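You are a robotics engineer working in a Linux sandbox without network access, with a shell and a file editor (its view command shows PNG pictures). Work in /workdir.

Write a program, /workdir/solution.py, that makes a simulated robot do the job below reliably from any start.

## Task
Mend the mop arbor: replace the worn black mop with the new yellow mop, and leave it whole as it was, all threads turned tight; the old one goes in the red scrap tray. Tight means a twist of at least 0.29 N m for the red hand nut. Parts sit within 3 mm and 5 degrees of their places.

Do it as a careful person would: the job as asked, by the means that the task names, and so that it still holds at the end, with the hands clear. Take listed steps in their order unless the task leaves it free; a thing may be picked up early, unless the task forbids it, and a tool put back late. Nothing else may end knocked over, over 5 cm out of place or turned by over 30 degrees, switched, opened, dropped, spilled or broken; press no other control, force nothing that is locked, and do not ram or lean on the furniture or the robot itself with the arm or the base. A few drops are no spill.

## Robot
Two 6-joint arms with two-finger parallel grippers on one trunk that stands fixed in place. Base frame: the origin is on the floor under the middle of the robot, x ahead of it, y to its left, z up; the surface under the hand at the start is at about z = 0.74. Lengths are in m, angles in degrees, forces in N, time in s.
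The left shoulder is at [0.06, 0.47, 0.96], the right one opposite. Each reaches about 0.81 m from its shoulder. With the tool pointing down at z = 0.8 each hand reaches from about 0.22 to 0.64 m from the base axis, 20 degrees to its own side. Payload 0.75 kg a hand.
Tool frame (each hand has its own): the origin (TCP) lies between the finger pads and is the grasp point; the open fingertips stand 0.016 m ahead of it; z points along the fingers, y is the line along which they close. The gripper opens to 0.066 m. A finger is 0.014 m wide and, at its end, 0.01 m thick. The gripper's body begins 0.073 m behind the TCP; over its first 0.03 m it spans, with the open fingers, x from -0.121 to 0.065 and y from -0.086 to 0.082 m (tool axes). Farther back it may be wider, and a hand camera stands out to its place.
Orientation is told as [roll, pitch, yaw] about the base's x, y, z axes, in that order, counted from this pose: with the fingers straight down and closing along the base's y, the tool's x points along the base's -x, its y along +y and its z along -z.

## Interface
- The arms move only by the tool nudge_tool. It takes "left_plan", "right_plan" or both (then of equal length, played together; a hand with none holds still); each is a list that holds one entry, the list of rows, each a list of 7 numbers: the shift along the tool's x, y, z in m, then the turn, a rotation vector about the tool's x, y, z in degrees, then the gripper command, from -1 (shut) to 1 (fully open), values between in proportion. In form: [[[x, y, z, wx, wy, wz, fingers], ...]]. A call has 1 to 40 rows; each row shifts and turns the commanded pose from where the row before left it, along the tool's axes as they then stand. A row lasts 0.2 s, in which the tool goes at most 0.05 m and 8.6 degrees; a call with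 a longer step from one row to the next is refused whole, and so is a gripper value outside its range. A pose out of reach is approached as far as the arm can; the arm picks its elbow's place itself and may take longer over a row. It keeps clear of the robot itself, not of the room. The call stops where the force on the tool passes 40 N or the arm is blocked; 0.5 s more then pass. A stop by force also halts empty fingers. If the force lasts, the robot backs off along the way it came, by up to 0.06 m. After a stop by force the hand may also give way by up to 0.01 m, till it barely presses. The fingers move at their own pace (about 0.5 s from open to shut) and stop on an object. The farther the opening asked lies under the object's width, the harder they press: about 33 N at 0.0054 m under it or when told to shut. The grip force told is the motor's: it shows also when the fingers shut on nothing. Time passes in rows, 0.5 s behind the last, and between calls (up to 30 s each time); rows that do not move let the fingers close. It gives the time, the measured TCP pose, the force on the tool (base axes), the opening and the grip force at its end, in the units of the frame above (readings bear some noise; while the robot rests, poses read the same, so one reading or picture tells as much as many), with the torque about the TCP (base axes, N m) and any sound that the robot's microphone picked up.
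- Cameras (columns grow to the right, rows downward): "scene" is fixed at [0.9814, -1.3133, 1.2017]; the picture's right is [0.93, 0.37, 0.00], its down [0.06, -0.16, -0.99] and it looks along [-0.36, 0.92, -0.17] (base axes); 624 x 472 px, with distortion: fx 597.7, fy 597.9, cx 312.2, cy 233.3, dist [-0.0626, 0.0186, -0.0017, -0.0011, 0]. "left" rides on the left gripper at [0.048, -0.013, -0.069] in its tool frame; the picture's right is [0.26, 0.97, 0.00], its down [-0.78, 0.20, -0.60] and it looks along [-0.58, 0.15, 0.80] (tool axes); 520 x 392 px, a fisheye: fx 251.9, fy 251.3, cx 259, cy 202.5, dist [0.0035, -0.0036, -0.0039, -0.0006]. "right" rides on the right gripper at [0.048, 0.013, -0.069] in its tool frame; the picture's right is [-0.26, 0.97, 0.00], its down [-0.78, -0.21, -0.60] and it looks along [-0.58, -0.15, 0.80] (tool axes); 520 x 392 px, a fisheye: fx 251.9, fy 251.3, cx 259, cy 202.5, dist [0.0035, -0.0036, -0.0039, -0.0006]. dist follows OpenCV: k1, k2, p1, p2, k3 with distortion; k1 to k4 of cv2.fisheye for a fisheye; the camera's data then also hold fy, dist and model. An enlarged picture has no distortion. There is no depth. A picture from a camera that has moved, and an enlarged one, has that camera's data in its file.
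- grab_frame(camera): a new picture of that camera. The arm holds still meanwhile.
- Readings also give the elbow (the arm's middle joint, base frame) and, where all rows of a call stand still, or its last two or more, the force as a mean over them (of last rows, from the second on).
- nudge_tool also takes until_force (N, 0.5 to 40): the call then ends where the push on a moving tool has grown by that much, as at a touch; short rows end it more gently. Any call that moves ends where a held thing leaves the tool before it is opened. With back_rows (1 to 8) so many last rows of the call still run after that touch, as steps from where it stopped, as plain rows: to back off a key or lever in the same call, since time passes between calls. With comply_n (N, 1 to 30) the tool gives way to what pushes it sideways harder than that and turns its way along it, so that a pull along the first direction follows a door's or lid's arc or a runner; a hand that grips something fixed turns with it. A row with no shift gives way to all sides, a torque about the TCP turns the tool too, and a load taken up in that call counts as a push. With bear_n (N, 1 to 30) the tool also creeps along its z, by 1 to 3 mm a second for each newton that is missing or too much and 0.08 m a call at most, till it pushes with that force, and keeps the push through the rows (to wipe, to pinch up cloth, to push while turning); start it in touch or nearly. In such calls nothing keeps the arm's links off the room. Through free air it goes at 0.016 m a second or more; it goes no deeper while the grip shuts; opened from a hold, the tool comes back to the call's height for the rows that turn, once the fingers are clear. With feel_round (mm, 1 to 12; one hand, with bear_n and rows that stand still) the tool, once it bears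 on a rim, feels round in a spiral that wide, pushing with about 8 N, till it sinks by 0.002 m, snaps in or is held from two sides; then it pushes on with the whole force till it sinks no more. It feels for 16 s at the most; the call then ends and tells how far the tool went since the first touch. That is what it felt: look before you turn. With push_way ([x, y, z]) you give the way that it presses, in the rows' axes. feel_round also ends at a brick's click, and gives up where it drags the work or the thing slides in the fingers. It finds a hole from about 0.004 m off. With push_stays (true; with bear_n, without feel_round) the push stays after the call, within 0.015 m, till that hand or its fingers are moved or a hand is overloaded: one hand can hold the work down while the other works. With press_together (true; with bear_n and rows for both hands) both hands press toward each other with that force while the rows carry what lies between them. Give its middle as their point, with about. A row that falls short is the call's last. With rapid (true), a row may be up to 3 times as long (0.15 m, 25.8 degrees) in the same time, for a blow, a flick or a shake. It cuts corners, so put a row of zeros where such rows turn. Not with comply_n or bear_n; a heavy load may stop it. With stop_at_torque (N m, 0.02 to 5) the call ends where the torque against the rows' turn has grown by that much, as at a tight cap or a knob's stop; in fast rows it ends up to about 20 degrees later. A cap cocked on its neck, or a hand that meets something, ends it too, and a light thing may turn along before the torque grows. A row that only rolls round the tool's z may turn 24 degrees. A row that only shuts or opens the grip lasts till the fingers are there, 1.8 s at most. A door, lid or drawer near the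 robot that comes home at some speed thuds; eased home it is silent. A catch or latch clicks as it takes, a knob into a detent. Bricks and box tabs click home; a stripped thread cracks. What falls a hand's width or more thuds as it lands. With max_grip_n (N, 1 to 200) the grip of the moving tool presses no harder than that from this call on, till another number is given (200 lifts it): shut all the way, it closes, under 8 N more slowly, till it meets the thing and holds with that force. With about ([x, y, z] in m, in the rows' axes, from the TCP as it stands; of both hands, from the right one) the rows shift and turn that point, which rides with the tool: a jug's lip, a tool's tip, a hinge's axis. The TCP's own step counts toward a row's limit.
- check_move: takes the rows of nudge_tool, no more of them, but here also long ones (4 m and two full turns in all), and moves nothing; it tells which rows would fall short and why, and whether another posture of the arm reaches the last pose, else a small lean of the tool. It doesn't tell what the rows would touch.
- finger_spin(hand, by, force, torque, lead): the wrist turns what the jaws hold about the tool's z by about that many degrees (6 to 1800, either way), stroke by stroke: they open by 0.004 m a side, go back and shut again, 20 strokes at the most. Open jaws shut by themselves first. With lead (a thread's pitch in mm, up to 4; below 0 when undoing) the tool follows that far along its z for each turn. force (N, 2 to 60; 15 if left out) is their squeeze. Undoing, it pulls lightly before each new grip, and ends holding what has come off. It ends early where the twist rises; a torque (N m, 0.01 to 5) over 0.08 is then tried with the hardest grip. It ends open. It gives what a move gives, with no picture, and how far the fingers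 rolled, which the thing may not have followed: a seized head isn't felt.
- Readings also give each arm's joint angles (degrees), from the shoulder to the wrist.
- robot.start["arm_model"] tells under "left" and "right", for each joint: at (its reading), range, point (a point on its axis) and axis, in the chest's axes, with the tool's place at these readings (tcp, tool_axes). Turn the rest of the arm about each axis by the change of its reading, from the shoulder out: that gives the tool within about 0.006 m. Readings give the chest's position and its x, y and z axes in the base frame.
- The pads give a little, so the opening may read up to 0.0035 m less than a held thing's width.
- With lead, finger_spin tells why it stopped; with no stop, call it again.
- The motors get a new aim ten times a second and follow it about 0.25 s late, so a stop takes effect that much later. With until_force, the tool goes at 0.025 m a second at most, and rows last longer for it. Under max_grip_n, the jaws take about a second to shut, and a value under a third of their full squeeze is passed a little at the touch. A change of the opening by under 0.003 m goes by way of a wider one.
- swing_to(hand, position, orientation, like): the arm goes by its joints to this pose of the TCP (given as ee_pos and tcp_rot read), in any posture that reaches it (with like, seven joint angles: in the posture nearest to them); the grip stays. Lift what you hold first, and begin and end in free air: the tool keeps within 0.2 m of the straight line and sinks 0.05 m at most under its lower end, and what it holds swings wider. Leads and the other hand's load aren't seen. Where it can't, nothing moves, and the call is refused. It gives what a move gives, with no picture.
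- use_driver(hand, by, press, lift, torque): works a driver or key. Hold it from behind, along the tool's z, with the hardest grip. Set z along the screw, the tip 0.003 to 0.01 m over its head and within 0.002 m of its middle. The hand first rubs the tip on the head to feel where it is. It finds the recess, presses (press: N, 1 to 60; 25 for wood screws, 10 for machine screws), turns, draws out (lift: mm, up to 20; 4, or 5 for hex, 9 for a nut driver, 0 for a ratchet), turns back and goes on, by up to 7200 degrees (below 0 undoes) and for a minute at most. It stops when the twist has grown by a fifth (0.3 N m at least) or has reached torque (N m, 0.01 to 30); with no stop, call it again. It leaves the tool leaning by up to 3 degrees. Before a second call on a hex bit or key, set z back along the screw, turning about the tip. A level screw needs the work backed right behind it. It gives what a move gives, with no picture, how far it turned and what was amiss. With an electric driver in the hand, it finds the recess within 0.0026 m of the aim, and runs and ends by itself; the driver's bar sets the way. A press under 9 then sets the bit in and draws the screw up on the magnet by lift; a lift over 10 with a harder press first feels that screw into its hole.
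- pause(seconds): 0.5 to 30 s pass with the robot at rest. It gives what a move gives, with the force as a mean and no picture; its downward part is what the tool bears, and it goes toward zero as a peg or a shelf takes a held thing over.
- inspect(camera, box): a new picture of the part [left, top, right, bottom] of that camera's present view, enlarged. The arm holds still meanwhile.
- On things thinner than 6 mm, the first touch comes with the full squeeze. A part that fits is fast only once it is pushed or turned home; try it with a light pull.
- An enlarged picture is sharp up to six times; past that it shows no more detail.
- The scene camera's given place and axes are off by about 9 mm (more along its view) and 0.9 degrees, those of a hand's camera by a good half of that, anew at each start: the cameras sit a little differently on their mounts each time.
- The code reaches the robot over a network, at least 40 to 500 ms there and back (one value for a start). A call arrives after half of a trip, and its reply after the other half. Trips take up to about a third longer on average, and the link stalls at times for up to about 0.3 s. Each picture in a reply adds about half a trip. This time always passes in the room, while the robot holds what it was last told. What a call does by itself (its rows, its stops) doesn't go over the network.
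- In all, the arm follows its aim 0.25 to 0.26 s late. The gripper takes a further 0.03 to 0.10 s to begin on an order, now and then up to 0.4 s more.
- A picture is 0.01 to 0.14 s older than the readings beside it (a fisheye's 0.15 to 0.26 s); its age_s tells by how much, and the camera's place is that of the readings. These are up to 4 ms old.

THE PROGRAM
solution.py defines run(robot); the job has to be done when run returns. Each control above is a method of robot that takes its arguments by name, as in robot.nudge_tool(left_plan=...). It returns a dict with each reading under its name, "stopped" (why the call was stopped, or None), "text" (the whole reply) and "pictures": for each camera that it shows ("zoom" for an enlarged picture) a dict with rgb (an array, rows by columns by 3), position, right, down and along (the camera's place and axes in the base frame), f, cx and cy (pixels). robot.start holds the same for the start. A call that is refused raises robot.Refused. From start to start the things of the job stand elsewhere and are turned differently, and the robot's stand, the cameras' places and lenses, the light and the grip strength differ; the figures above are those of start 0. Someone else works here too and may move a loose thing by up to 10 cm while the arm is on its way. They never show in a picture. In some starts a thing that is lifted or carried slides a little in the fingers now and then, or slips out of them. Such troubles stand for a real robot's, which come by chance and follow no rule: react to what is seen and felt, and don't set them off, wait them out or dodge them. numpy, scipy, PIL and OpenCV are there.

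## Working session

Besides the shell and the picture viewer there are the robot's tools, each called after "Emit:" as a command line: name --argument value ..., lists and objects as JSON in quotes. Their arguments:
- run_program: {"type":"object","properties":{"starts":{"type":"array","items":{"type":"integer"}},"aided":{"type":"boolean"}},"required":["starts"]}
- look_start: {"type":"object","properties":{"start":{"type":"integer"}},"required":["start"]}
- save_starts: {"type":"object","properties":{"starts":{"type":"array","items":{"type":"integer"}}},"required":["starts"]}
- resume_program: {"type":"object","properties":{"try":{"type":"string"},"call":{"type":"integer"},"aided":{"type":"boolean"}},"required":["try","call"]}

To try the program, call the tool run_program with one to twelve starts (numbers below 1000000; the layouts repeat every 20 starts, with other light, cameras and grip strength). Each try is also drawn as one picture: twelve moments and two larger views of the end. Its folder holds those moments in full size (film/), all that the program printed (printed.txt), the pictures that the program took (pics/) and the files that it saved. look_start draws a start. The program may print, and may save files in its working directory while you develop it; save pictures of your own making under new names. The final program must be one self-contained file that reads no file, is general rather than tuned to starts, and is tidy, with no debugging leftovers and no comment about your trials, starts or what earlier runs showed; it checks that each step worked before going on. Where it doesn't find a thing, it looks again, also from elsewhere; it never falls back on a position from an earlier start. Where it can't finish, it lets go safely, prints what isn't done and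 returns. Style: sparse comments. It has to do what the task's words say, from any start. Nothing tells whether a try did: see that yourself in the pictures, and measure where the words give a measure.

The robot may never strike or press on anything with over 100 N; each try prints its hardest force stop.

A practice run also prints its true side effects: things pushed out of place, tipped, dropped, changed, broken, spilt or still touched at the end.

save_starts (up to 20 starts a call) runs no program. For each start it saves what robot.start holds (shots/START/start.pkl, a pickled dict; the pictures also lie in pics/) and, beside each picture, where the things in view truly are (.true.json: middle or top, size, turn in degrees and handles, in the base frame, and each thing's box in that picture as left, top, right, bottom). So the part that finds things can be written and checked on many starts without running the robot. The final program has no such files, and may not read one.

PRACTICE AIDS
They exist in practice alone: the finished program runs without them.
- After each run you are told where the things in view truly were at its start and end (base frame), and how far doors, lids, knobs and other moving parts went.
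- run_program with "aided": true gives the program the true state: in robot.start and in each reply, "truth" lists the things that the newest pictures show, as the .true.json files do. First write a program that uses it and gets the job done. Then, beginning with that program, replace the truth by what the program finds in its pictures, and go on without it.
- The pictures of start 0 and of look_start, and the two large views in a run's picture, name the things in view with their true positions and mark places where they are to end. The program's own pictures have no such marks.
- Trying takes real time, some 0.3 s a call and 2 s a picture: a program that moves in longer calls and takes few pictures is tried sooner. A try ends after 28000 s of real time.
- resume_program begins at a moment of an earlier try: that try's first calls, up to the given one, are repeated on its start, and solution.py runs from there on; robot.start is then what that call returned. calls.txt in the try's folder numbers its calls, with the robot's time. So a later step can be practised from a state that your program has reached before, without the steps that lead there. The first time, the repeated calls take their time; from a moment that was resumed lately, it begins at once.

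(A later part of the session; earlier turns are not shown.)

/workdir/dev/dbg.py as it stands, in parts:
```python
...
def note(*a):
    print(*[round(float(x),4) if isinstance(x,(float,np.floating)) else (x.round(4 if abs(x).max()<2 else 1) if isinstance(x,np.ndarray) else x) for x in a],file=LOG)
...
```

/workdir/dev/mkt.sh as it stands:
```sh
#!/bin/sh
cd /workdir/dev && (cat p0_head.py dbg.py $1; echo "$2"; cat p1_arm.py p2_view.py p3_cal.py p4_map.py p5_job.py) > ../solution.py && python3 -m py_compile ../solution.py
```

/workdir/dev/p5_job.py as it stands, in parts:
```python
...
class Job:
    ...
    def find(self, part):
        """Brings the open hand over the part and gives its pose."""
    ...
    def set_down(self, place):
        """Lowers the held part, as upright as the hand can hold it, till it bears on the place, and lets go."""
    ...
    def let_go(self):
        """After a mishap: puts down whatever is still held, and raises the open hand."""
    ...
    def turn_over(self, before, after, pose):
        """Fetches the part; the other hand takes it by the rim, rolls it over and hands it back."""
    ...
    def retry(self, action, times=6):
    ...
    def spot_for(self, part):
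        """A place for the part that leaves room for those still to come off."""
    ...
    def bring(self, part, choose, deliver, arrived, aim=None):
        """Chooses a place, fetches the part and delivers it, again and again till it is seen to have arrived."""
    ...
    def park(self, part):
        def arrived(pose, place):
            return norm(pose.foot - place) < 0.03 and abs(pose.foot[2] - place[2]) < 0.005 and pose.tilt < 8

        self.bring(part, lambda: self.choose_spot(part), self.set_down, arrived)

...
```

```bash
cd /workdir/dev; cat p3_cal.py p4_map.py; cat dbg.py test_drop.py
```

```text
def spot(view, part, foot, least=0.65):
    """The rough place of a coloured part, or None."""
    grid = make_grid(*WORK_AREA, 0.002)
    score = colour_map(view, part, grid, foot)
    if score.max() < least:
        return None
    near = norm(grid - grid[np.unravel_index(score.argmax(), score.shape)]) < 0.02
    return grid[near & (score > score.max() - 0.04)].mean(0)


def fingertips(view, light, pos, rot, gap):
    """Sight lines to the corners of a hand's open fingers, which stand dark against the light."""
    pixels = []
    for side in (-1, 1):
        corner = FINGER_CORNER + side * gap / 2 * Y
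        pixel, inward = view.project(pos + [corner, corner + 0.002 * (side * Y - X - Z)] @ rot.T)
        grid = make_grid(pixel - 45, pixel + 45, 0.25).astype(np.float32)
        patch = cv2.remap(light, grid, None, cv2.INTER_LINEAR, borderMode=cv2.BORDER_REPLICATE)
        dark = grid[patch <= np.percentile(patch, [1, 60]).mean()]
        pixels.append(dark[np.argsort(dark @ (pixel - inward))[-6:]].mean(0))
    return view.sight(np.array(pixels)) @ view.rot.T


def midway(sights, span):
    """The middle between two points that lie on the sight lines and that far apart."""
    return np.linalg.lstsq(sights.T * [-1, 1], span, rcond=None)[0] @ sights / 2


def calibrate(arm, views):
    """Finds the joint offsets, the camera's mount, the table's height and the arbor's and new mop's places."""
    spreads = np.r_[np.radians([0.01, 2, 2, 2, 2, 2, 0.5, 0.5, 0.5]), 0.005]
    first, brightest = views[0], np.max([view.smooth.max(2) for view in views], 0)
    tips = fingertips(first, brightest, first.tool_pos, first.tool_rot, first.gap) @ first.tool_rot

    def settings(x):
        values = x[:10] * spreads
        camera = FINGER_CORNER - midway(tips @ turn(values[6:9]).T, first.gap * Y)
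        return values[:6], np.r_[camera - first.mount_pos, values[6:9]]

    def apply(x):
        offsets, mount = settings(x)
        for view in views:
            view.place(arm, offsets, mount)
        table, arbor, new = TABLE + x[9] * spreads[9], x[10:12] / 100, x[12:14] / 100
        return {NUT: at(arbor, table + SEAT[NUT]), TOP_MOP: at(arbor, table + SEAT[WHITE]), YELLOW: at(new, table)}

    apply(np.zeros(14))
    sights, places = [], {NUT: [], YELLOW: []}
    for view in views:
        view.mask(10)
        for part, foot in ((NUT, TABLE + SEAT[NUT]), (YELLOW, TABLE)):
            place = spot(view, part, foot)
            if place is not None:
                places[part].append(place)
                sights.append((view, part, view.sight(view.project(at(place, foot + part.band[2])))))
    if len(places[NUT]) < 4 or len(places[YELLOW]) < 2:
        raise Trouble("the arbor and the new mop were not seen well enough")

    def rough(x):
        feet = apply(x)
        misses = [unit(feet[part] + part.band[2] * Z - view.pos) - view.rot @ sight for view, part, sight in sights]
        return np.r_[np.concatenate(misses) * 100, x[:10] * 0.5]

    x = np.r_[np.zeros(10), np.median(places[NUT], 0) * 100, np.median(places[YELLOW], 0) * 100]
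    for scale in (3.0, 0.7):
        x = least_squares(rough, x, loss="cauchy", f_scale=scale, max_nfev=30).x

    def fine(x):
        feet = apply(x)
        misses = [rim_misses(view, edges, feet[part], Z) for view, part, edges in rims]
        return np.r_[np.concatenate(misses), np.repeat(x[:10], 16) * 0.25]

    rims, feet = [], apply(x)
    for view, part in product(views, (TOP_MOP, YELLOW)):
        view.mask()
        fit = fit_part(view, part, feet[part], reach=0.005, rise=0.004, tilt=0.01)
        if fit.good and norm(fit.foot - feet[part]) < 0.012:
            rims.append((view, part, rim_edges(view, part, fit.foot, fit.up, 0.0005)[0]))
    if len(rims) < 10:
        raise Trouble("the arbor and the new mop were not seen well enough")
    for scale in (2.0, 0.5):
        x = least_squares(fine, x, loss="cauchy", f_scale=scale, max_nfev=20).x
    if np.median(abs(fine(x))) > 0.8:
        raise Trouble("the pictures do not agree with each other")
    (offsets, mount), feet = settings(x), apply(x)
    note("calibrated", len(sights), len(rims), np.median(abs(fine(x))), np.degrees(offsets), mount[:3] * 1000, np.degrees(mount[3:]), feet[NUT], feet[YELLOW])
    return offsets, mount, feet[YELLOW][2], feet[NUT][:2], feet[YELLOW][:2]


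def bare_table(views, grid, table, known):
    """Which cells look like bare table or lie under a known part, and which were seen at all."""
    bare, looks = np.zeros((2,) + grid.shape[:2])
    for view in views:
        rgb, seen = view.from_above(grid, table)
        rgb = np.log((rgb + 5) / (table_colour(view) + 5))
        light = cv2.medianBlur(rgb.mean(2).astype(np.float32), 3)
        step = cv2.morphologyEx(light, cv2.MORPH_GRADIENT, np.ones((3, 3)))
        odd = (np.ptp(rgb, axis=2) > 0.15) | (light < -0.8) | (step > 0.2)
        inside = cv2.erode(seen.astype(np.uint8), np.ones((5, 5))) > 0
        weight = inside * ((view.pos[2] - table) / norm(np.dstack([grid, np.full(seen.shape, table)]) - view.pos)) ** 4
        bare += weight * (cv2.dilate((odd & inside).astype(np.uint8), np.ones((3, 3))) == 0)
        looks += weight
    free = (bare >= 0.6 * looks) | known
    _, labels, stats, _ = cv2.connectedComponentsWithStats((~free).astype(np.uint8))
    return free | (stats[:, cv2.CC_STAT_AREA] < 40)[labels], looks > 0.1


def find_tray(views, table):
    """The middle of the red tray and the turn of its sides, or None."""
    cell = 0.002
    grid = make_grid(WORK_AREA[0], np.add(WORK_AREA[1], 0.08), cell)
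    red, looks = np.zeros(grid.shape[:2]), np.zeros(grid.shape[:2])
    for view in views:
        rgb, seen = view.from_above(grid, table + TRAY_HEIGHT)
        red += seen * colour_share(rgb / view.white, "red")
        looks += seen
    offsets = np.stack(np.mgrid[-75:76, -75:76], -1) * cell
    balance, best = (2 * red - looks) / np.maximum(looks, 1), (0.0, None, None)
    for yaw in np.radians(np.arange(0, 90, 3)):
        beyond = abs(offsets @ turn(yaw * Z)[:2, :2]).max(2) - TRAY_WIDTH / 2
        inner, outer = (beyond < 0) & (beyond > -0.015), (beyond >= 0) & (beyond < 0.01)
        score = spread(balance, (inner / inner.sum() - outer / outer.sum()).astype(np.float32)) / 2
        if score.max() > best[0]:
            best = score.max(), grid[np.unravel_index(score.argmax(), score.shape)], yaw
    note("tray", best)
    return best[1:] if best[0] > 0.45 else None


def clearance(points, pos, rot):
    """The least distance of the points from the open hand as it comes down; below zero where one is inside it."""
    points = points[norm(points[:, :2] - pos[:2]) < 0.3]
    lifts = (0.0, 0.05, 0.1) if angle(rot[:, 2], -Z) > 15 else (0.0,)
    local = np.vstack([(points - pos - lift * Z) @ rot for lift in lifts])
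    beyond = np.maximum(HAND[:, :1] - local, local - HAND[:, 1:])
    return (norm(np.maximum(beyond, 0)) + np.minimum(beyond.max(-1), 0)).min(initial=1.0)


def overhang(rot):
    """How far the gripper's body and camera reach below the TCP."""
    return max(-rot[2] @ [x, y, box[1, 2]] for box in HAND[:3] for x in box[:, 0] for y in box[:, 1])


class Bench:
    """Where things were last seen, and where the table is free."""

    def __init__(self, views, table, axis, new):
        self.table, self.axis = table, axis
        self.top = at(axis, table + SHAFT_TOP)
        self.places = {part: Pose(self.seat(part), Z) for part in STACK}
        self.places[YELLOW] = Pose(at(new, table), Z)
        self.tray = find_tray(views, table)
        self.grid = make_grid(*WORK_AREA, CELL)
        free, seen = bare_table(views, self.grid, table, self.under_parts())
        # Blank paper looks like table, so only areas that come near the arbor count.
        core = cv2.morphologyEx((free & seen).astype(np.uint8), cv2.MORPH_OPEN, np.ones((7, 7)))
        labels = cv2.connectedComponents(core)[1]
        near = norm(self.grid - axis) < 0.25
        self.bare = np.isin(labels, np.flatnonzero(np.bincount(labels[near & (core > 0)]) > 300))
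        self.free = self.bare
        known = near | (norm(self.grid - new) < 0.1) | (self.beyond_tray(self.grid) < 0.04)
        self.standing = self.grid[::3, ::3][(~self.free & seen & ~known)[::3, ::3]]

    def seat(self, part):
        return at(self.axis, self.table + SEAT[part])

    def shaft(self, bottom, rings):
        return np.vstack([at(self.axis, z) + BORE * ring(Z, 8) for z in np.linspace(bottom, self.top[2], rings)])

    def off_axis(self, pose):
        return norm(pose.foot[:2] - self.axis)

    def on_shaft(self, pose):
        return self.off_axis(pose) < 0.007 and pose.foot[2] < self.top[2]

    def beyond_tray(self, places):
        if self.tray is None:
            return np.full(places.shape[:-1], np.inf)
        middle, yaw = self.tray
        return abs((places - middle) @ turn(yaw * Z)[:2, :2]).max(-1) - TRAY_WIDTH / 2

    def under_parts(self):
        return np.any([norm(self.grid - pose.foot[:2]) < part.radius + 0.012
                       for part, pose in self.places.items() if not self.on_shaft(pose)], 0)

    def update_free(self, view, place):
        free, _ = bare_table([view], self.grid, self.table, self.under_parts())
        self.free = np.where(norm(self.grid - place) < 0.12, self.bare & free, self.free)

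    def lookalikes(self, part):
        """The outlines of the larger things that have a small part's colour."""
        if part is COLLAR:
            return [outline(other, self.places[other])[::3] for other in (YELLOW, BROWN)]
        if self.tray is None:
            return []
        middle, yaw = self.tray
        corners = np.array(list(product((-0.5, 0.5), (-0.5, 0.5), (0, 1)))) * [TRAY_WIDTH, TRAY_WIDTH, TRAY_HEIGHT]
        return [at(middle, self.table) + corners @ turn(yaw * Z).T]

    def accessible(self, pose):
        return norm(self.standing - pose.foot[:2]).min(initial=1.0) > 0.012

    def levels(self, part, place, reach=0.0):
        """The heights of the things on which a part could lie at a place, or within reach of it."""
        levels = [self.table + TRAY_FLOOR * (self.beyond_tray(place) < 0)]
        for other, pose in self.places.items():
            tops = [top for _, radius, _, top in other.solids if norm(pose.foot[:2] - place) < radius + reach]
            if tops and other != part:
                levels.append(pose.foot[2] + max(tops))
        if abs(self.beyond_tray(place)) < reach:
            levels.append(self.table + TRAY_HEIGHT)
        if norm(place - self.axis) < reach:
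            levels.append(self.top[2])
        return np.array(levels)

    def bears(self, part, pose):
        """Whether a pose is neither in mid-air nor under the table."""
        lowest = outline(part, pose)[:, 2].min()
        return self.table - 0.015 < lowest < self.levels(part, pose.foot[:2], part.radius).max() + 0.015

    def settled(self, part, pose, eye):
        """Puts a toppled part, seen from the eye, straight and onto whatever it lies on."""
        middle, up = pose.foot + part.height / 2 * pose.up, pose.up
        if pose.tilt > 160:
            up = -Z
        elif abs(pose.tilt - 90) < 15:
            up = unit(up * [1, 1, 0])
        pose = replace(pose, foot=middle - part.height / 2 * up, up=up)
        rise = min(self.levels(part, middle[:2]) - outline(part, pose)[:, 2].min(), key=abs)
        if abs(rise) < 0.02:
            pose.foot = pose.foot + (middle - eye) * rise / (middle - eye)[2]
        return pose

    def obstacles(self, without):
        """Points on everything that the hand could meet."""
        points = [self.shaft(self.table, 12)]
        points += [outline(part, pose) for part, pose in self.places.items() if part != without]
        tray = self.grid[abs(self.beyond_tray(self.grid) + 0.003) < 0.0015][::2]
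        stand = np.c_[np.full(60, STAND_EDGE[0]), np.linspace(WORK_AREA[0][1], WORK_AREA[1][1], 60)]
        for places, z in ((tray, self.table + TRAY_HEIGHT), (stand, STAND_EDGE[1]),
                          (self.standing, self.table + 0.02), (self.standing, self.table + 0.11)):
            points.append(np.c_[places, np.full(len(places), z)])
        return np.vstack(points)

    def spots(self, parts, arm):
        """Shares out free places with as much room between them as there is; parts that tumble get the nearest."""
        free = cv2.distanceTransform(np.pad(self.free, 1).astype(np.uint8), cv2.DIST_L2, 5)[1:-1, 1:-1] * CELL
        places, free = self.grid[::3, ::3].reshape(-1, 2), free[::3, ::3].ravel()
        away, reach = norm(places - self.axis), norm(places - arm.shoulder[:2])
        free = np.min([free, away - 0.13, self.beyond_tray(places)] + [
            norm(places - pose.foot[:2]) - part.radius for part, pose in self.places.items() if part not in parts], 0)
        free[(reach < 0.24) | (reach > 0.54) | (places[:, 0] < STAND_EDGE[0] + 0.09)] = 0
        obstacles = self.obstacles(None)

        @lru_cache(None)
        def open_to_hand(index):
            pos = at(places[index], self.table + TIP)
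            return any(clearance(obstacles, pos, hand_axes(arm.yaw_at(pos) + roll)) > 0.014 for roll in ROLLS)

        widest = sorted(parts, key=lambda part: (-part.radius, part is not WHITE))
        tumbling = sorted(widest, key=lambda part: part not in TUMBLING)
        plans = chain(product([tumbling], (0.025, 0.018, 0.012)), product([widest], (0.018, 0.012, 0.006)))
        for order, margin in plans:
            room, spots = free, {}
            for part in order:
                fitting = np.flatnonzero(room > max(part.radius, 0.045) + margin)
                index = next(filter(open_to_hand, fitting[np.argsort(away[fitting])]), None)
                if index is not None:
                    spots[part] = places[index]
                    room = np.minimum(room, norm(places - places[index]) - part.radius)
            if len(spots) == len(parts):
                break
        return spots


import pickle
np.set_printoptions(precision=4, suppress=True, linewidth=200)
LOG=open('out.txt','w',buffering=1)
VLOG=open('views.pkl','wb')
LAST={}
def note(*a):
    print(*[round(float(x),4) if isinstance(x,(float,np.floating)) else (x.round(4 if abs(x).max()<2 else 1) if isinstance(x,np.ndarray) else x) for x in a],file=LOG)
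def note_arm(a,t):
    note(t,'t',a.reply['time'],'pos',a.pos,'z',np.degrees(a.rot[:2,2]).round(1),'F',a.force.round(1),'gap',a.gap,'q6',round(a.wrist),[l for l in a.reply['text'].split('\n') if not l.startswith(('left_','right_','chest','time','left joints','stopped','stops so'))] or '')
def note_view(v,reply,tag=''):
    d={k:x for k,x in vars(v).items() if k not in('smooth','clear','edges')}
    LAST['truth']=d['truth']=[t for t in reply.get('truth',[]) if 'centre' in t]; d['tag']=tag; d['time']=reply.get('time'); LAST['n']=LAST.get('n',-1)+1
    LAST.setdefault('T',{}); [LAST['T'].setdefault(t['name'],np.array(t['centre'])) for t in d['truth']]
    pickle.dump(d,VLOG); VLOG.flush()
def note_keep(**d):
    pickle.dump(dict(keep=d,n=LAST.get('n')),VLOG); VLOG.flush()
def note_frame(b):
    T=LAST['T']
    if 'red hand nut' in T and 'new yellow mop' in T:
        a,y=T['red hand nut'][:2],T['new yellow mop'][:2]; d0=y-a; d1=b.places[YELLOW].foot[:2]-b.axis
        R=turn(Z*(np.arctan2(d1[1],d1[0])-np.arctan2(d0[1],d0[0])))
        LAST['M']=lambda p: R@(np.array(p)-at(a,0.74))+at(b.axis,b.table)
def note_pose(part,p,g,tag=''):
    t=[t for t in LAST.get('truth',[]) if all(w in t['name'] for w in part.name.split())]; e=''
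    if t and 'M' in LAST: e='err %s true tilt %s'%(((p.foot+part.height/2*p.up-LAST['M'](t[0]['centre']))*1000).round(1),t[0]['tilt'])
    note('  see'+tag[:1],LAST['n'],part.name,p.foot,'tilt %.1f share %.2f tint %.2f'%(p.tilt,p.share,p.tint),'moved',((p.foot-g.foot)*1000).round(1),e)
    note_keep(what='see',tag=tag,part=part.name,guess=(g.foot,g.up),pose=(p.foot,p.up,p.share,p.tint))
def note_look(j):
    j.look(); r=j.robot.grab_frame(camera='right')
    for t in r.get('truth',[]):
        if 'flange' in t['name']: note('   truth',t.get('centre'),t.get('tilt'))
def note_job(j): LAST['job']=j
def note_break(a,k):
    if k==0 and BREAK:
        for i in range(14): a.roll(-2); note('break',round(a.wrist,1),round(a.twist,2))
BREAK=False
def note_send(a,arguments,reply):
    if reply['stopped']: note_arm(a,'STOP '+a.side+' '+reply['stopped'][:90])


TEST=None
TEST=1
def note_test(job):
    import zlib
    arm=job.arm; rng=np.random.default_rng(zlib.crc32(str(job.robot.start['left_ee_pos']).encode()))
    job.retry(job.survey,3); b=job.bench
    for part,n in PLAN:
        if not n: job.park(part); continue
        for k in range(n):
            try:
                job.take(part,job.find(part))
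                goal=job.spot_for(part); s=rng.uniform(*SPAN); d=goal[:2]-b.axis; xy=b.axis+d*s+rng.normal(size=2)*0.01*min(1,4*s)
                lean=rng.choice([-1,1])*rng.uniform(*TILT); rot=hand_axes(arm.yaw_at(xy)+rng.uniform(-30,30),lean)
                if not arm.reaches(at(xy,job.high),rot): rot=hand_axes(arm.yaw_at(xy),abs(lean))
                job.travel(at(xy,job.high),rot); arm.fingers=1.0; arm.rest(8); job.let_go()
                note('DROP',part.name,k,xy,round(lean))
                job.park(part); note('RECOVERED',arm.reply['time'])
            except Trouble as t:
                note('FAILED',t); job.let_go(); print('failed',t); return
    print('ok')
```

```bash
cd /workdir/dev; cat > test_flip.py <<'EOF'
TEST=1
def note_test(job):
    arm=job.arm
    job.retry(job.survey,3); b=job.bench
    for part in FIRST: job.park(part)
    try:
        note('== FLIP',arm.reply['time'])
        job.turn_over(WHAT,WHAT.underside,job.find(WHAT))
        note('== FLIPPED',arm.reply['time'])
        job.set_down(job.spot_for(WHAT)); job.let_go()
        note('== RECOVER',arm.reply['time'])
        pose=job.find(WHAT); note('on hub',pose.on_hub)
        job.bring(WHAT,lambda: job.spot_for(WHAT),job.set_down,lambda pose,place: not pose.on_hub and pose.tilt<8)
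        note('== RECOVERED',arm.reply['time']); print('ok')
    except Trouble as t:
        note('FAILED',t); job.let_go(); print('failed',t)
EOF
sh mkt.sh test_flip.py "FIRST=[NUT,COLLAR]; WHAT=FLANGE" && echo built
```

```text
built
```

Emit:
run_program --starts '[28]' --aided true

```text
start 28: the program ran to its end; ended at 622 s after 444 calls; force stops 0; side effects: none; picture: runs/034_start28/film.png
truly, at the start (base frame, m): brown arbor mop middle [0.347, 0.126, 0.781], turned -45.0 degrees; new yellow mop middle [0.304, 0.347, 0.751], turned 31.0 degrees; blue arbor mop middle [0.347, 0.126, 0.825], turned -45.0 degrees; white arbor mop middle [0.347, 0.126, 0.847], turned -45.0 degrees; steel clamp flange middle [0.347, 0.126, 0.864], turned -45.0 degrees; brass collar middle [0.347, 0.126, 0.876], turned -45.0 degrees; red hand nut middle [0.347, 0.126, 0.891], turned -45.0 degrees; worn black mop middle [0.347, 0.126, 0.803], turned -45.0 degrees; red scrap tray top [0.587, 0.084, 0.744], turned -45.0 degrees; red scrap tray middle [0.587, 0.084, 0.755], turned -45.0 degrees
truly, at the end (base frame, m): brown arbor mop middle [0.347, 0.126, 0.781], turned -45.0 degrees; new yellow mop middle [0.304, 0.347, 0.751], turned 31.0 degrees; blue arbor mop middle [0.347, 0.126, 0.825], turned -45.0 degrees; white arbor mop middle [0.347, 0.126, 0.847], turned -45.0 degrees; steel clamp flange middle [0.319, 0.778, 0.746], turned -46.0 degrees; brass collar middle [0.542, 0.294, 0.746], turned -135.0 degrees; red hand nut middle [0.442, 0.305, 0.749], turned -109.0 degrees; worn black mop middle [0.347, 0.126, 0.803], turned -45.0 degrees; red scrap tray top [0.587, 0.084, 0.744], turned -45.0 degrees
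ok
```

```bash
cd /workdir/runs; ls | tail -5; ls 034_start28; sed -n '/== FLIP/,$p' 034_start28/out.txt | cut -c1-220
```

```text
030_start34
030_start35
031_start28
031_start30
034_start28
calls.txt
film
film.png
out.txt
pics
printed.txt
solution.py
views.pkl
== FLIP 326.6
  see 40 clamp flange [0.3554 0.1361 0.8575] tilt 1.9 share 0.62 tint 0.80 moved [ 1.1 -0.6 -0.6] err [ 1.3 -0.5 -0.6] true tilt 0
other [-13.2  21.2  -1.8] [[-0.7049 -0.5334  0.4675]
 [-0.791  -0.2006  0.578 ]] [ 0.0006  0.0008 -0.    ] [ 64.1  34.2  86.6  -0.2 -30.7 165.9]
  see 43 clamp flange [0.3562 0.1353 0.8581] tilt 3.1 share 0.68 tint 0.80 moved [ 0.8 -0.8  0.6] err [ 2.2 -1.5 -0.1] true tilt 0
  see 44 clamp flange [0.3551 0.1363 0.8578] tilt 0.8 share 0.66 tint 1.00 moved [-1.1  1.  -0.3] err [ 0.8 -0.3 -0.4] true tilt 0
down [-1.   0.2  0.9] t 377.1 pos [0.3575 0.1346 0.8779] z [-0.4  0.4] F [-1.2  2.3  0.2] gap 0.0657 q6 0 
gripped t 379.3 pos [0.3575 0.1337 0.8778] z [-0.4  0.2] F [-1.6  1.8  0.7] gap 0.0434 q6 -1 
slide 3.7 of 6.0 [0.9 0.5] t 380.6 pos [0.3576 0.1343 0.8815] z [-0.5  0.7] F [-2.3  2.3 -6.1] gap 0.0434 q6 -1 
slide 8.8 of 12.0 [-0.3 -0.2] t 382.0 pos [0.3564 0.1335 0.8903] z [-0.7  1.2] F [ 1.7  0.7 -8.4] gap 0.0434 q6 -1 
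slide 12.1 of 12.0 [-0.4 -0.4] t 383.4 pos [0.3563 0.1335 0.9023] z [-0.7  0.6] F [ 0.2  0.1 -9.3] gap 0.0434 q6 -1 
slide 13.0 of 12.0 [ 0.4 -0.6] t 384.8 pos [0.357  0.1334 0.9154] z [-0.2  0.3] F [-0.4 -0.7 -7.2] gap 0.0434 q6 -1 
slide 13.6 of 11.8 [ 0.  -0.2] t 386.0 pos [0.3567 0.1338 0.9289] z [-0.4  0.3] F [-0.3  0.  -8.6] gap 0.0434 q6 -1 
  see 45 clamp flange [0.3579 0.1934 1.0377] tilt 1.4 share 0.85 tint 1.00 moved [-0.5  0.6 -0.1] err [ 0.3  1.8 -0.5] true tilt 1
  held [ 3.1  0.7 20.1] -0.0783
  see 46 clamp flange [0.3604 0.1974 1.0161] tilt 0.4 share 0.83 tint 0.92 moved [-0.   0.2 -0. ] err [ 0.9  1.6 -0.1] true tilt 0
  held [ 2.9  0.8 20.2] -0.2803
other in [-0.1  1.4  0.9][ 0.  -0.6  0.2] t 406.0 pos [0.3542 0.1381 1.021 ] z [24.8 51.6] F [-5.3 -8.4  1.1] gap 0.0399 q6 90 ["right joints allow a turn about the tool's z of: [80.0, -260.0]"]
   truth [0.353, 0.182, 1.023] 1
other shut t 409.2 pos [0.3545 0.1386 1.0229] z [24.8 51.7] F [-3.6 -6.7  0. ] gap 0.0039 q6 91 ["right joints allow a turn about the tool's z of: [80.0, -260.0]"]
   truth [0.353, 0.183, 1.023] 1
rolled t 421.7 pos [0.353  0.1372 1.0195] z [24.8 51.6] F [ 1.1  2.8 -3.2] gap 0.0038 q6 -90 ["right joints allow a turn about the tool's z of: [260.0, -80.0]"]
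  see 49 clamp flange [0.3509 0.1972 1.0039] tilt 2.5 share 0.73 tint 0.93 moved [-8.3  1.2 -5.7] err [ 0.1  2.7 -1.2] true tilt 177
  see 50 clamp flange [0.3505 0.1966 1.0039] tilt 2.6 share 0.68 tint 0.87 moved [-0.4 -0.6  0. ] err [ 1.9  1.4 -0.2] true tilt 177
down [0.6 0.5 0.2] t 433.4 pos [0.3278 0.2087 1.024 ] z [0. 0.] F [ 2.8 -2.7  0.6] gap 0.0391 q6 110 
gripped t 434.9 pos [0.3266 0.207  1.0238] z [-0.1 -0.2] F [ 3.3 -4.6  1.2] gap 0.031 q6 109 
  see 51 clamp flange [0.3476 0.1993 1.0029] tilt 2.9 share 0.72 tint 1.00 moved [-1.5  0.7 -0.1] err [ 1.   2.2 -0.3] true tilt 177
  held [ -0.8 -23.4  20. ] 2.1751
== FLIPPED 443.9
  set down (np.float64(3.6459100374589646), -120, 0) 2.1751
  see 52 clamp flange [0.4347 0.4199 0.7916] tilt 1.7 share 0.67 tint 1.00 moved [-0.8  0.  -0. ] err [ 0.2 -0.3 -1.5] true tilt 178
  held [ -1.3 -24.1  20.1] 0.7075
placed [ 0.1 -0.3 -1. ] t 462.1 pos [0.4551 0.403  0.7591] z [-0.4 -0.6] F [3.1 1.1 1.2] gap 0.0301 q6 -120 
== RECOVER 468.0
  grip axes -110 0 0.0119
  see 53 clamp flange [0.4363 0.4171 0.7445] tilt 6.9 share 0.47 tint 1.00 moved [1.1 0.5 5.5] err [1.8 0.5 4.3] true tilt 180
  see 53 clamp flange [0.4363 0.417  0.7442] tilt 7.7 share 0.44 tint 1.00 moved [1.2 0.4 5.2] err [1.9 0.5 4. ] true tilt 180
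  see 53 clamp flange [0.4358 0.4164 0.7376] tilt 0.2 share 0.80 tint 1.00 moved [ 0.7 -0.3 -1.4] err [ 1.  -0.8 -2.5] true tilt 180
on hub True
== clamp flange 0 473.8
  grip axes -110 0 0.0118
  see 54 clamp flange [0.4359 0.4171 0.7441] tilt 7.3 share 0.49 tint 1.00 moved [0.1 0.7 6.5] err [1.5 0.5 3.9] true tilt 180
  see 54 clamp flange [0.4359 0.417  0.7441] tilt 7.4 share 0.47 tint 1.00 moved [0.  0.7 6.4] err [1.5 0.5 3.9] true tilt 180
  see 54 clamp flange [0.4354 0.4164 0.7375] tilt 0.6 share 0.81 tint 1.00 moved [-0.4  0.  -0.1] err [ 0.6 -0.8 -2.6] true tilt 180
other [-13.4  21.8  -2.7] [[-0.6922 -0.5356  0.4838]
 [-0.7784 -0.2018  0.5945]] [-0.0005  0.0009  0.0016] [ 64.1  34.1  86.7  -0.9 -30.9 165.8]
  grip axes -118 0 0.0171
  see 57 clamp flange [0.4354 0.4161 0.7379] tilt 1.0 share 0.76 tint 0.97 moved [-0.  -0.3  0.4] err [ 0.6 -1.  -2.2] true tilt 180
  grip axes -118 0 0.0173
  see 58 clamp flange [0.4345 0.4148 0.738 ] tilt 0.8 share 0.84 tint 1.00 moved [-0.9 -1.3  0.1] err [-0.5 -1.4 -2.1] true tilt 180
down [-1.  -0.7  1.5] t 535.1 pos [0.454  0.3986 0.7566] z [-0.1 -0.2] F [ 0.3  0.9 -0.9] gap 0.0392 q6 -118 
gripped t 536.9 pos [0.4536 0.3987 0.7568] z [-0.3 -0.3] F [ 0.4  0.5 -0.4] gap 0.0299 q6 -118 
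  see 59 clamp flange [0.4304 0.4118 0.76  ] tilt 0.6 share 0.77 tint 1.00 moved [-0.5 -3.3  0.2] err [-0.5 -1.2 -2.1] true tilt 180
  held [ -1.8 -23.5  18.6] -0.2922
  see 60 clamp flange [0.3577 0.1938 1.023 ] tilt 1.4 share 0.77 tint 1.00 moved [-0.9 -0.7  0. ] err [ 1.2  2.  -0.1] true tilt 179
  held [ -0.8 -23.   18.6] 0.8737
  see 61 clamp flange [0.3612 0.1963 1.0081] tilt 0.6 share 0.73 tint 0.94 moved [-0.1  0.1  0.2] err [ 1.6  2.4 -0.1] true tilt 178
  held [ -0.8 -22.9  18.4] 0.8877
other in [ 0.9  0.9 -0.5][ 0.  -0.2  0.1] t 566.1 pos [0.3552 0.1376 1.0196] z [24.9 51.6] F [-3.7 -8.   1.9] gap 0.0401 q6 91 ["right joints allow a turn about the tool's z of: [80.0, -260.0]"]
   truth [0.353, 0.183, 1.012] 179
other shut t 569.2 pos [0.3557 0.1374 1.0202] z [25.4 51.4] F [-0.2  1.3 -0.2] gap 0.0037 q6 90 ["right joints allow a turn about the tool's z of: [80.0, -260.0]"]
   truth [0.353, 0.183, 1.012] 179
rolled t 583.5 pos [0.3537 0.1365 1.0205] z [24.8 51.7] F [ 0.   3.2 -3.1] gap 0.0036 q6 -90 ["right joints allow a turn about the tool's z of: [260.0, -80.0]"]
  see 64 clamp flange [0.3553 0.1959 1.0143] tilt 3.3 share 0.78 tint 0.97 moved [-4.5 -0.4  0.5] err [ 1.4  1.4 -0.9] true tilt 3
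  see 65 clamp flange [0.3565 0.1947 1.0148] tilt 2.9 share 0.80 tint 0.96 moved [ 1.2 -1.2  0.5] err [0.8 1.2 0.6] true tilt 3
down [ 0.6 -0.7  0. ] t 591.1 pos [0.3565 0.1976 1.0358] z [ 0.1 -0.2] F [-1.5  1.2 -0.3] gap 0.0659 q6 108 
gripped t 593.2 pos [0.3564 0.1979 1.0363] z [ 0.2 -0.1] F [ 3.7 -4.8  3.2] gap 0.0431 q6 108 
  see 66 clamp flange [0.3542 0.1969 1.0132] tilt 2.2 share 0.78 tint 1.00 moved [-0.2  0.8 -0. ] err [0.5 2.4 0. ] true tilt 3
  held [ 2.2  0.6 21.5] 0.889
  set down (0.9, -90, 0) 0.889
  see 67 clamp flange [0.3091 0.7887 0.7909] tilt 2.0 share 0.80 tint 1.00 moved [-0.6 -0.7 -0.6] err [ 2.8  0.3 -4.2] true tilt 2
  held [ 2.2 -0.4 22.1] 0.7891
placed [ 0.1  1.  -1.2] t 617.2 pos [0.3108 0.7861 0.7611] z [ 0.7 -0.2] F [-1.2 -1.7  0.9] gap 0.0431 q6 -91 
== clamp flange 1 619.1
  grip axes -90 0 0.0179
  see 68 clamp flange [0.308  0.7876 0.7353] tilt 1.4 share 0.76 tint 1.00 moved [-1.1  0.4 -3.7] err [ 1.6  0.1 -4.9] true tilt 0
== RECOVERED 622.1
```

View /workdir/runs/034_start28/film.png

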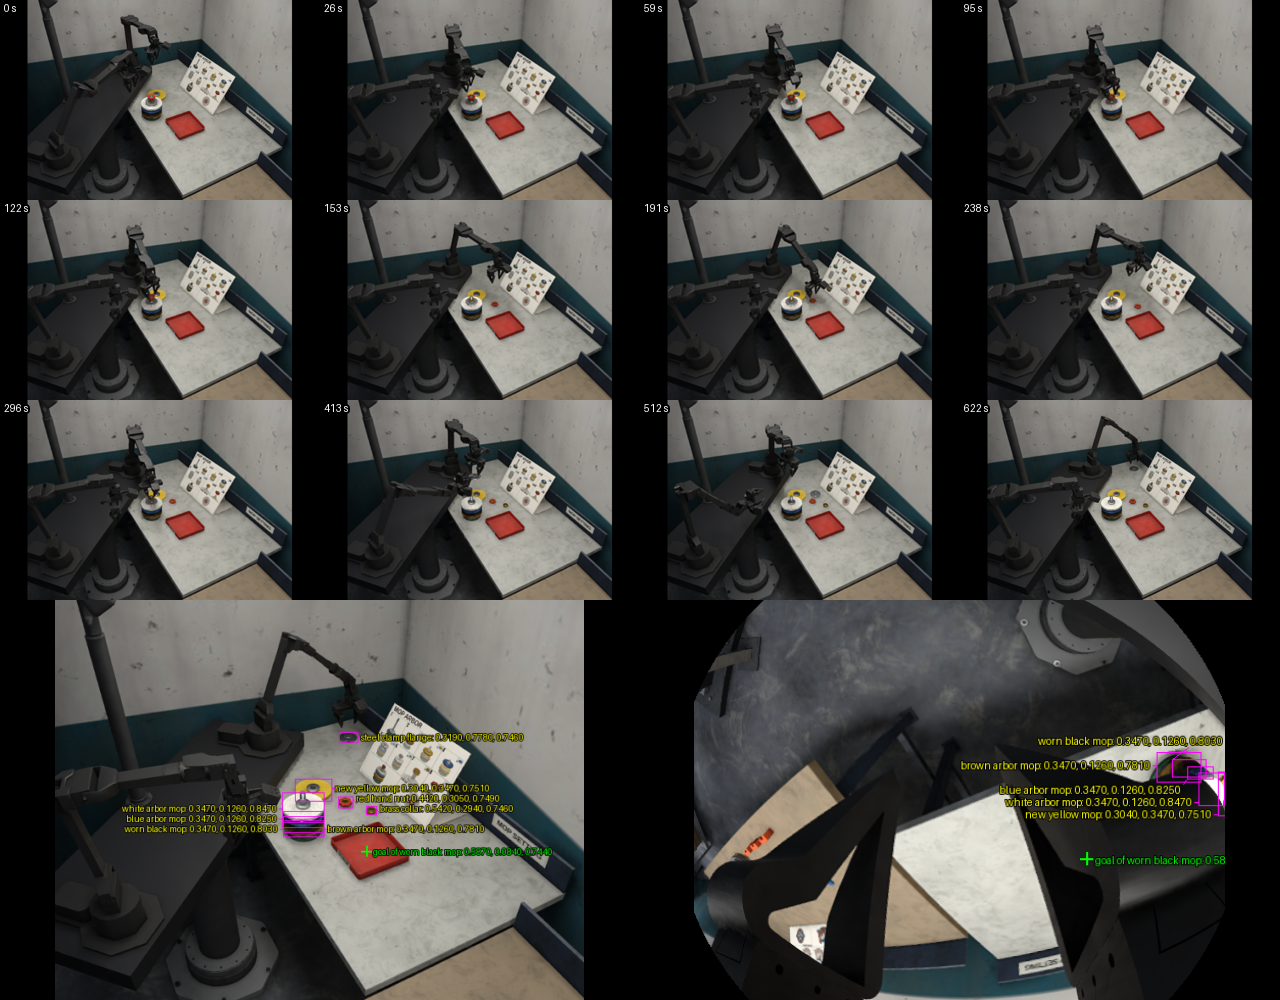

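```bash
cd /workdir/dev; sed -i "s/if 'flange' in t\['name'\]/if j.part and all(w in t['name'] for w in j.part.name.split())/" dbg.py; sh mkt.sh test_flip.py "FIRST=[]; WHAT=YELLOW" && echo built
```

```text
built
```

Emit:
run_program --starts '[30,25,33]' --aided true

```text
start 30: the program ran to its end; ended at 181 s after 133 calls; force stops 0; side effects: none; picture: runs/035_start30/film.png
truly, at the start (base frame, m): brown arbor mop middle [0.347, 0.126, 0.781], turned -45.0 degrees; new yellow mop middle [0.298, 0.433, 0.751], turned -92.0 degrees; blue arbor mop middle [0.347, 0.126, 0.825], turned -45.0 degrees; white arbor mop middle [0.347, 0.126, 0.847], turned -45.0 degrees; steel clamp flange middle [0.347, 0.126, 0.864], turned -45.0 degrees; brass collar middle [0.347, 0.126, 0.876], turned -45.0 degrees; red hand nut middle [0.347, 0.126, 0.891], turned -45.0 degrees; worn black mop middle [0.347, 0.126, 0.803], turned -45.0 degrees; red scrap tray top [0.587, 0.084, 0.744], turned -45.0 degrees; leaflet middle [0.642, 0.474, 0.873], turned -47.0 degrees
truly, at the end (base frame, m): brown arbor mop middle [0.347, 0.126, 0.781], turned -45.0 degrees; new yellow mop middle [0.301, 0.485, 0.751], turned 34.0 degrees; blue arbor mop middle [0.347, 0.126, 0.825], turned -45.0 degrees; white arbor mop middle [0.347, 0.126, 0.847], turned -45.0 degrees; steel clamp flange middle [0.347, 0.126, 0.864], turned -45.0 degrees; brass collar middle [0.347, 0.126, 0.876], turned -45.0 degrees; red hand nut middle [0.347, 0.126, 0.891], turned -45.0 degrees; worn black mop middle [0.347, 0.126, 0.803], turned -45.0 degrees; red scrap tray top [0.587, 0.084, 0.744], turned -45.0 degrees; leaflet middle [0.642, 0.474, 0.873], turned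 -47.0 degrees
failed the yellow mop has slipped

start 25: the program ran to its end; ended at 449 s after 285 calls; force stops 1, the hardest at 40 N; side effects: none; picture: runs/035_start25/film.png
truly, at the start (base frame, m): brown arbor mop middle [0.347, 0.126, 0.781], turned -45.0 degrees; new yellow mop middle [0.313, 0.351, 0.751], turned -74.0 degrees; blue arbor mop middle [0.347, 0.126, 0.825], turned -45.0 degrees; white arbor mop middle [0.347, 0.126, 0.847], turned -45.0 degrees; steel clamp flange middle [0.347, 0.126, 0.864], turned -45.0 degrees; brass collar middle [0.347, 0.126, 0.876], turned -45.0 degrees; red hand nut middle [0.347, 0.126, 0.891], turned -45.0 degrees; worn black mop middle [0.347, 0.126, 0.803], turned -45.0 degrees; red scrap tray top [0.587, 0.084, 0.744], turned -45.0 degrees; red scrap tray middle [0.587, 0.084, 0.755], turned -45.0 degrees
truly, at the end (base frame, m): brown arbor mop middle [0.347, 0.126, 0.781], turned -45.0 degrees; new yellow mop middle [0.34, 0.529, 0.751], turned -89.0 degrees; blue arbor mop middle [0.347, 0.126, 0.825], turned -45.0 degrees; white arbor mop middle [0.347, 0.126, 0.847], turned -45.0 degrees; steel clamp flange middle [0.347, 0.126, 0.864], turned -45.0 degrees; brass collar middle [0.347, 0.126, 0.876], turned -45.0 degrees; red hand nut middle [0.347, 0.126, 0.891], turned -45.0 degrees; worn black mop middle [0.347, 0.126, 0.803], turned -45.0 degrees; red scrap tray top [0.587, 0.084, 0.744], turned -45.0 degrees; leaflet middle [0.665, 0.445, 0.873], turned -44.0 degrees
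ok

start 33: the program ran to its end; ended at 544 s after 387 calls; force stops 3, the hardest at 43 N; side effects: none; picture: runs/035_start33/film.png
truly, at the start (base frame, m): brown arbor mop middle [0.347, 0.176, 0.781], turned -45.0 degrees; new yellow mop middle [0.286, 0.385, 0.751], turned 174.0 degrees; blue arbor mop middle [0.347, 0.176, 0.825], turned -45.0 degrees; white arbor mop middle [0.347, 0.176, 0.847], turned -45.0 degrees; steel clamp flange middle [0.347, 0.176, 0.864], turned -45.0 degrees; brass collar middle [0.347, 0.176, 0.876], turned -45.0 degrees; red hand nut middle [0.347, 0.176, 0.891], turned -45.0 degrees; worn black mop middle [0.347, 0.176, 0.803], turned -45.0 degrees; red scrap tray top [0.587, 0.134, 0.744], turned -45.0 degrees
truly, at the end (base frame, m): brown arbor mop middle [0.347, 0.176, 0.781], turned -45.0 degrees; new yellow mop middle [0.278, 0.592, 0.751], turned -106.0 degrees; blue arbor mop middle [0.347, 0.176, 0.825], turned -45.0 degrees; white arbor mop middle [0.347, 0.176, 0.847], turned -45.0 degrees; steel clamp flange middle [0.347, 0.176, 0.864], turned -45.0 degrees; brass collar middle [0.347, 0.176, 0.876], turned -45.0 degrees; red hand nut middle [0.347, 0.176, 0.891], turned -45.0 degrees; worn black mop middle [0.347, 0.176, 0.803], turned -45.0 degrees; red scrap tray top [0.587, 0.134, 0.744], turned -45.0 degrees; leaflet middle [0.644, 0.501, 0.873], turned -44.0 degrees
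ok
```

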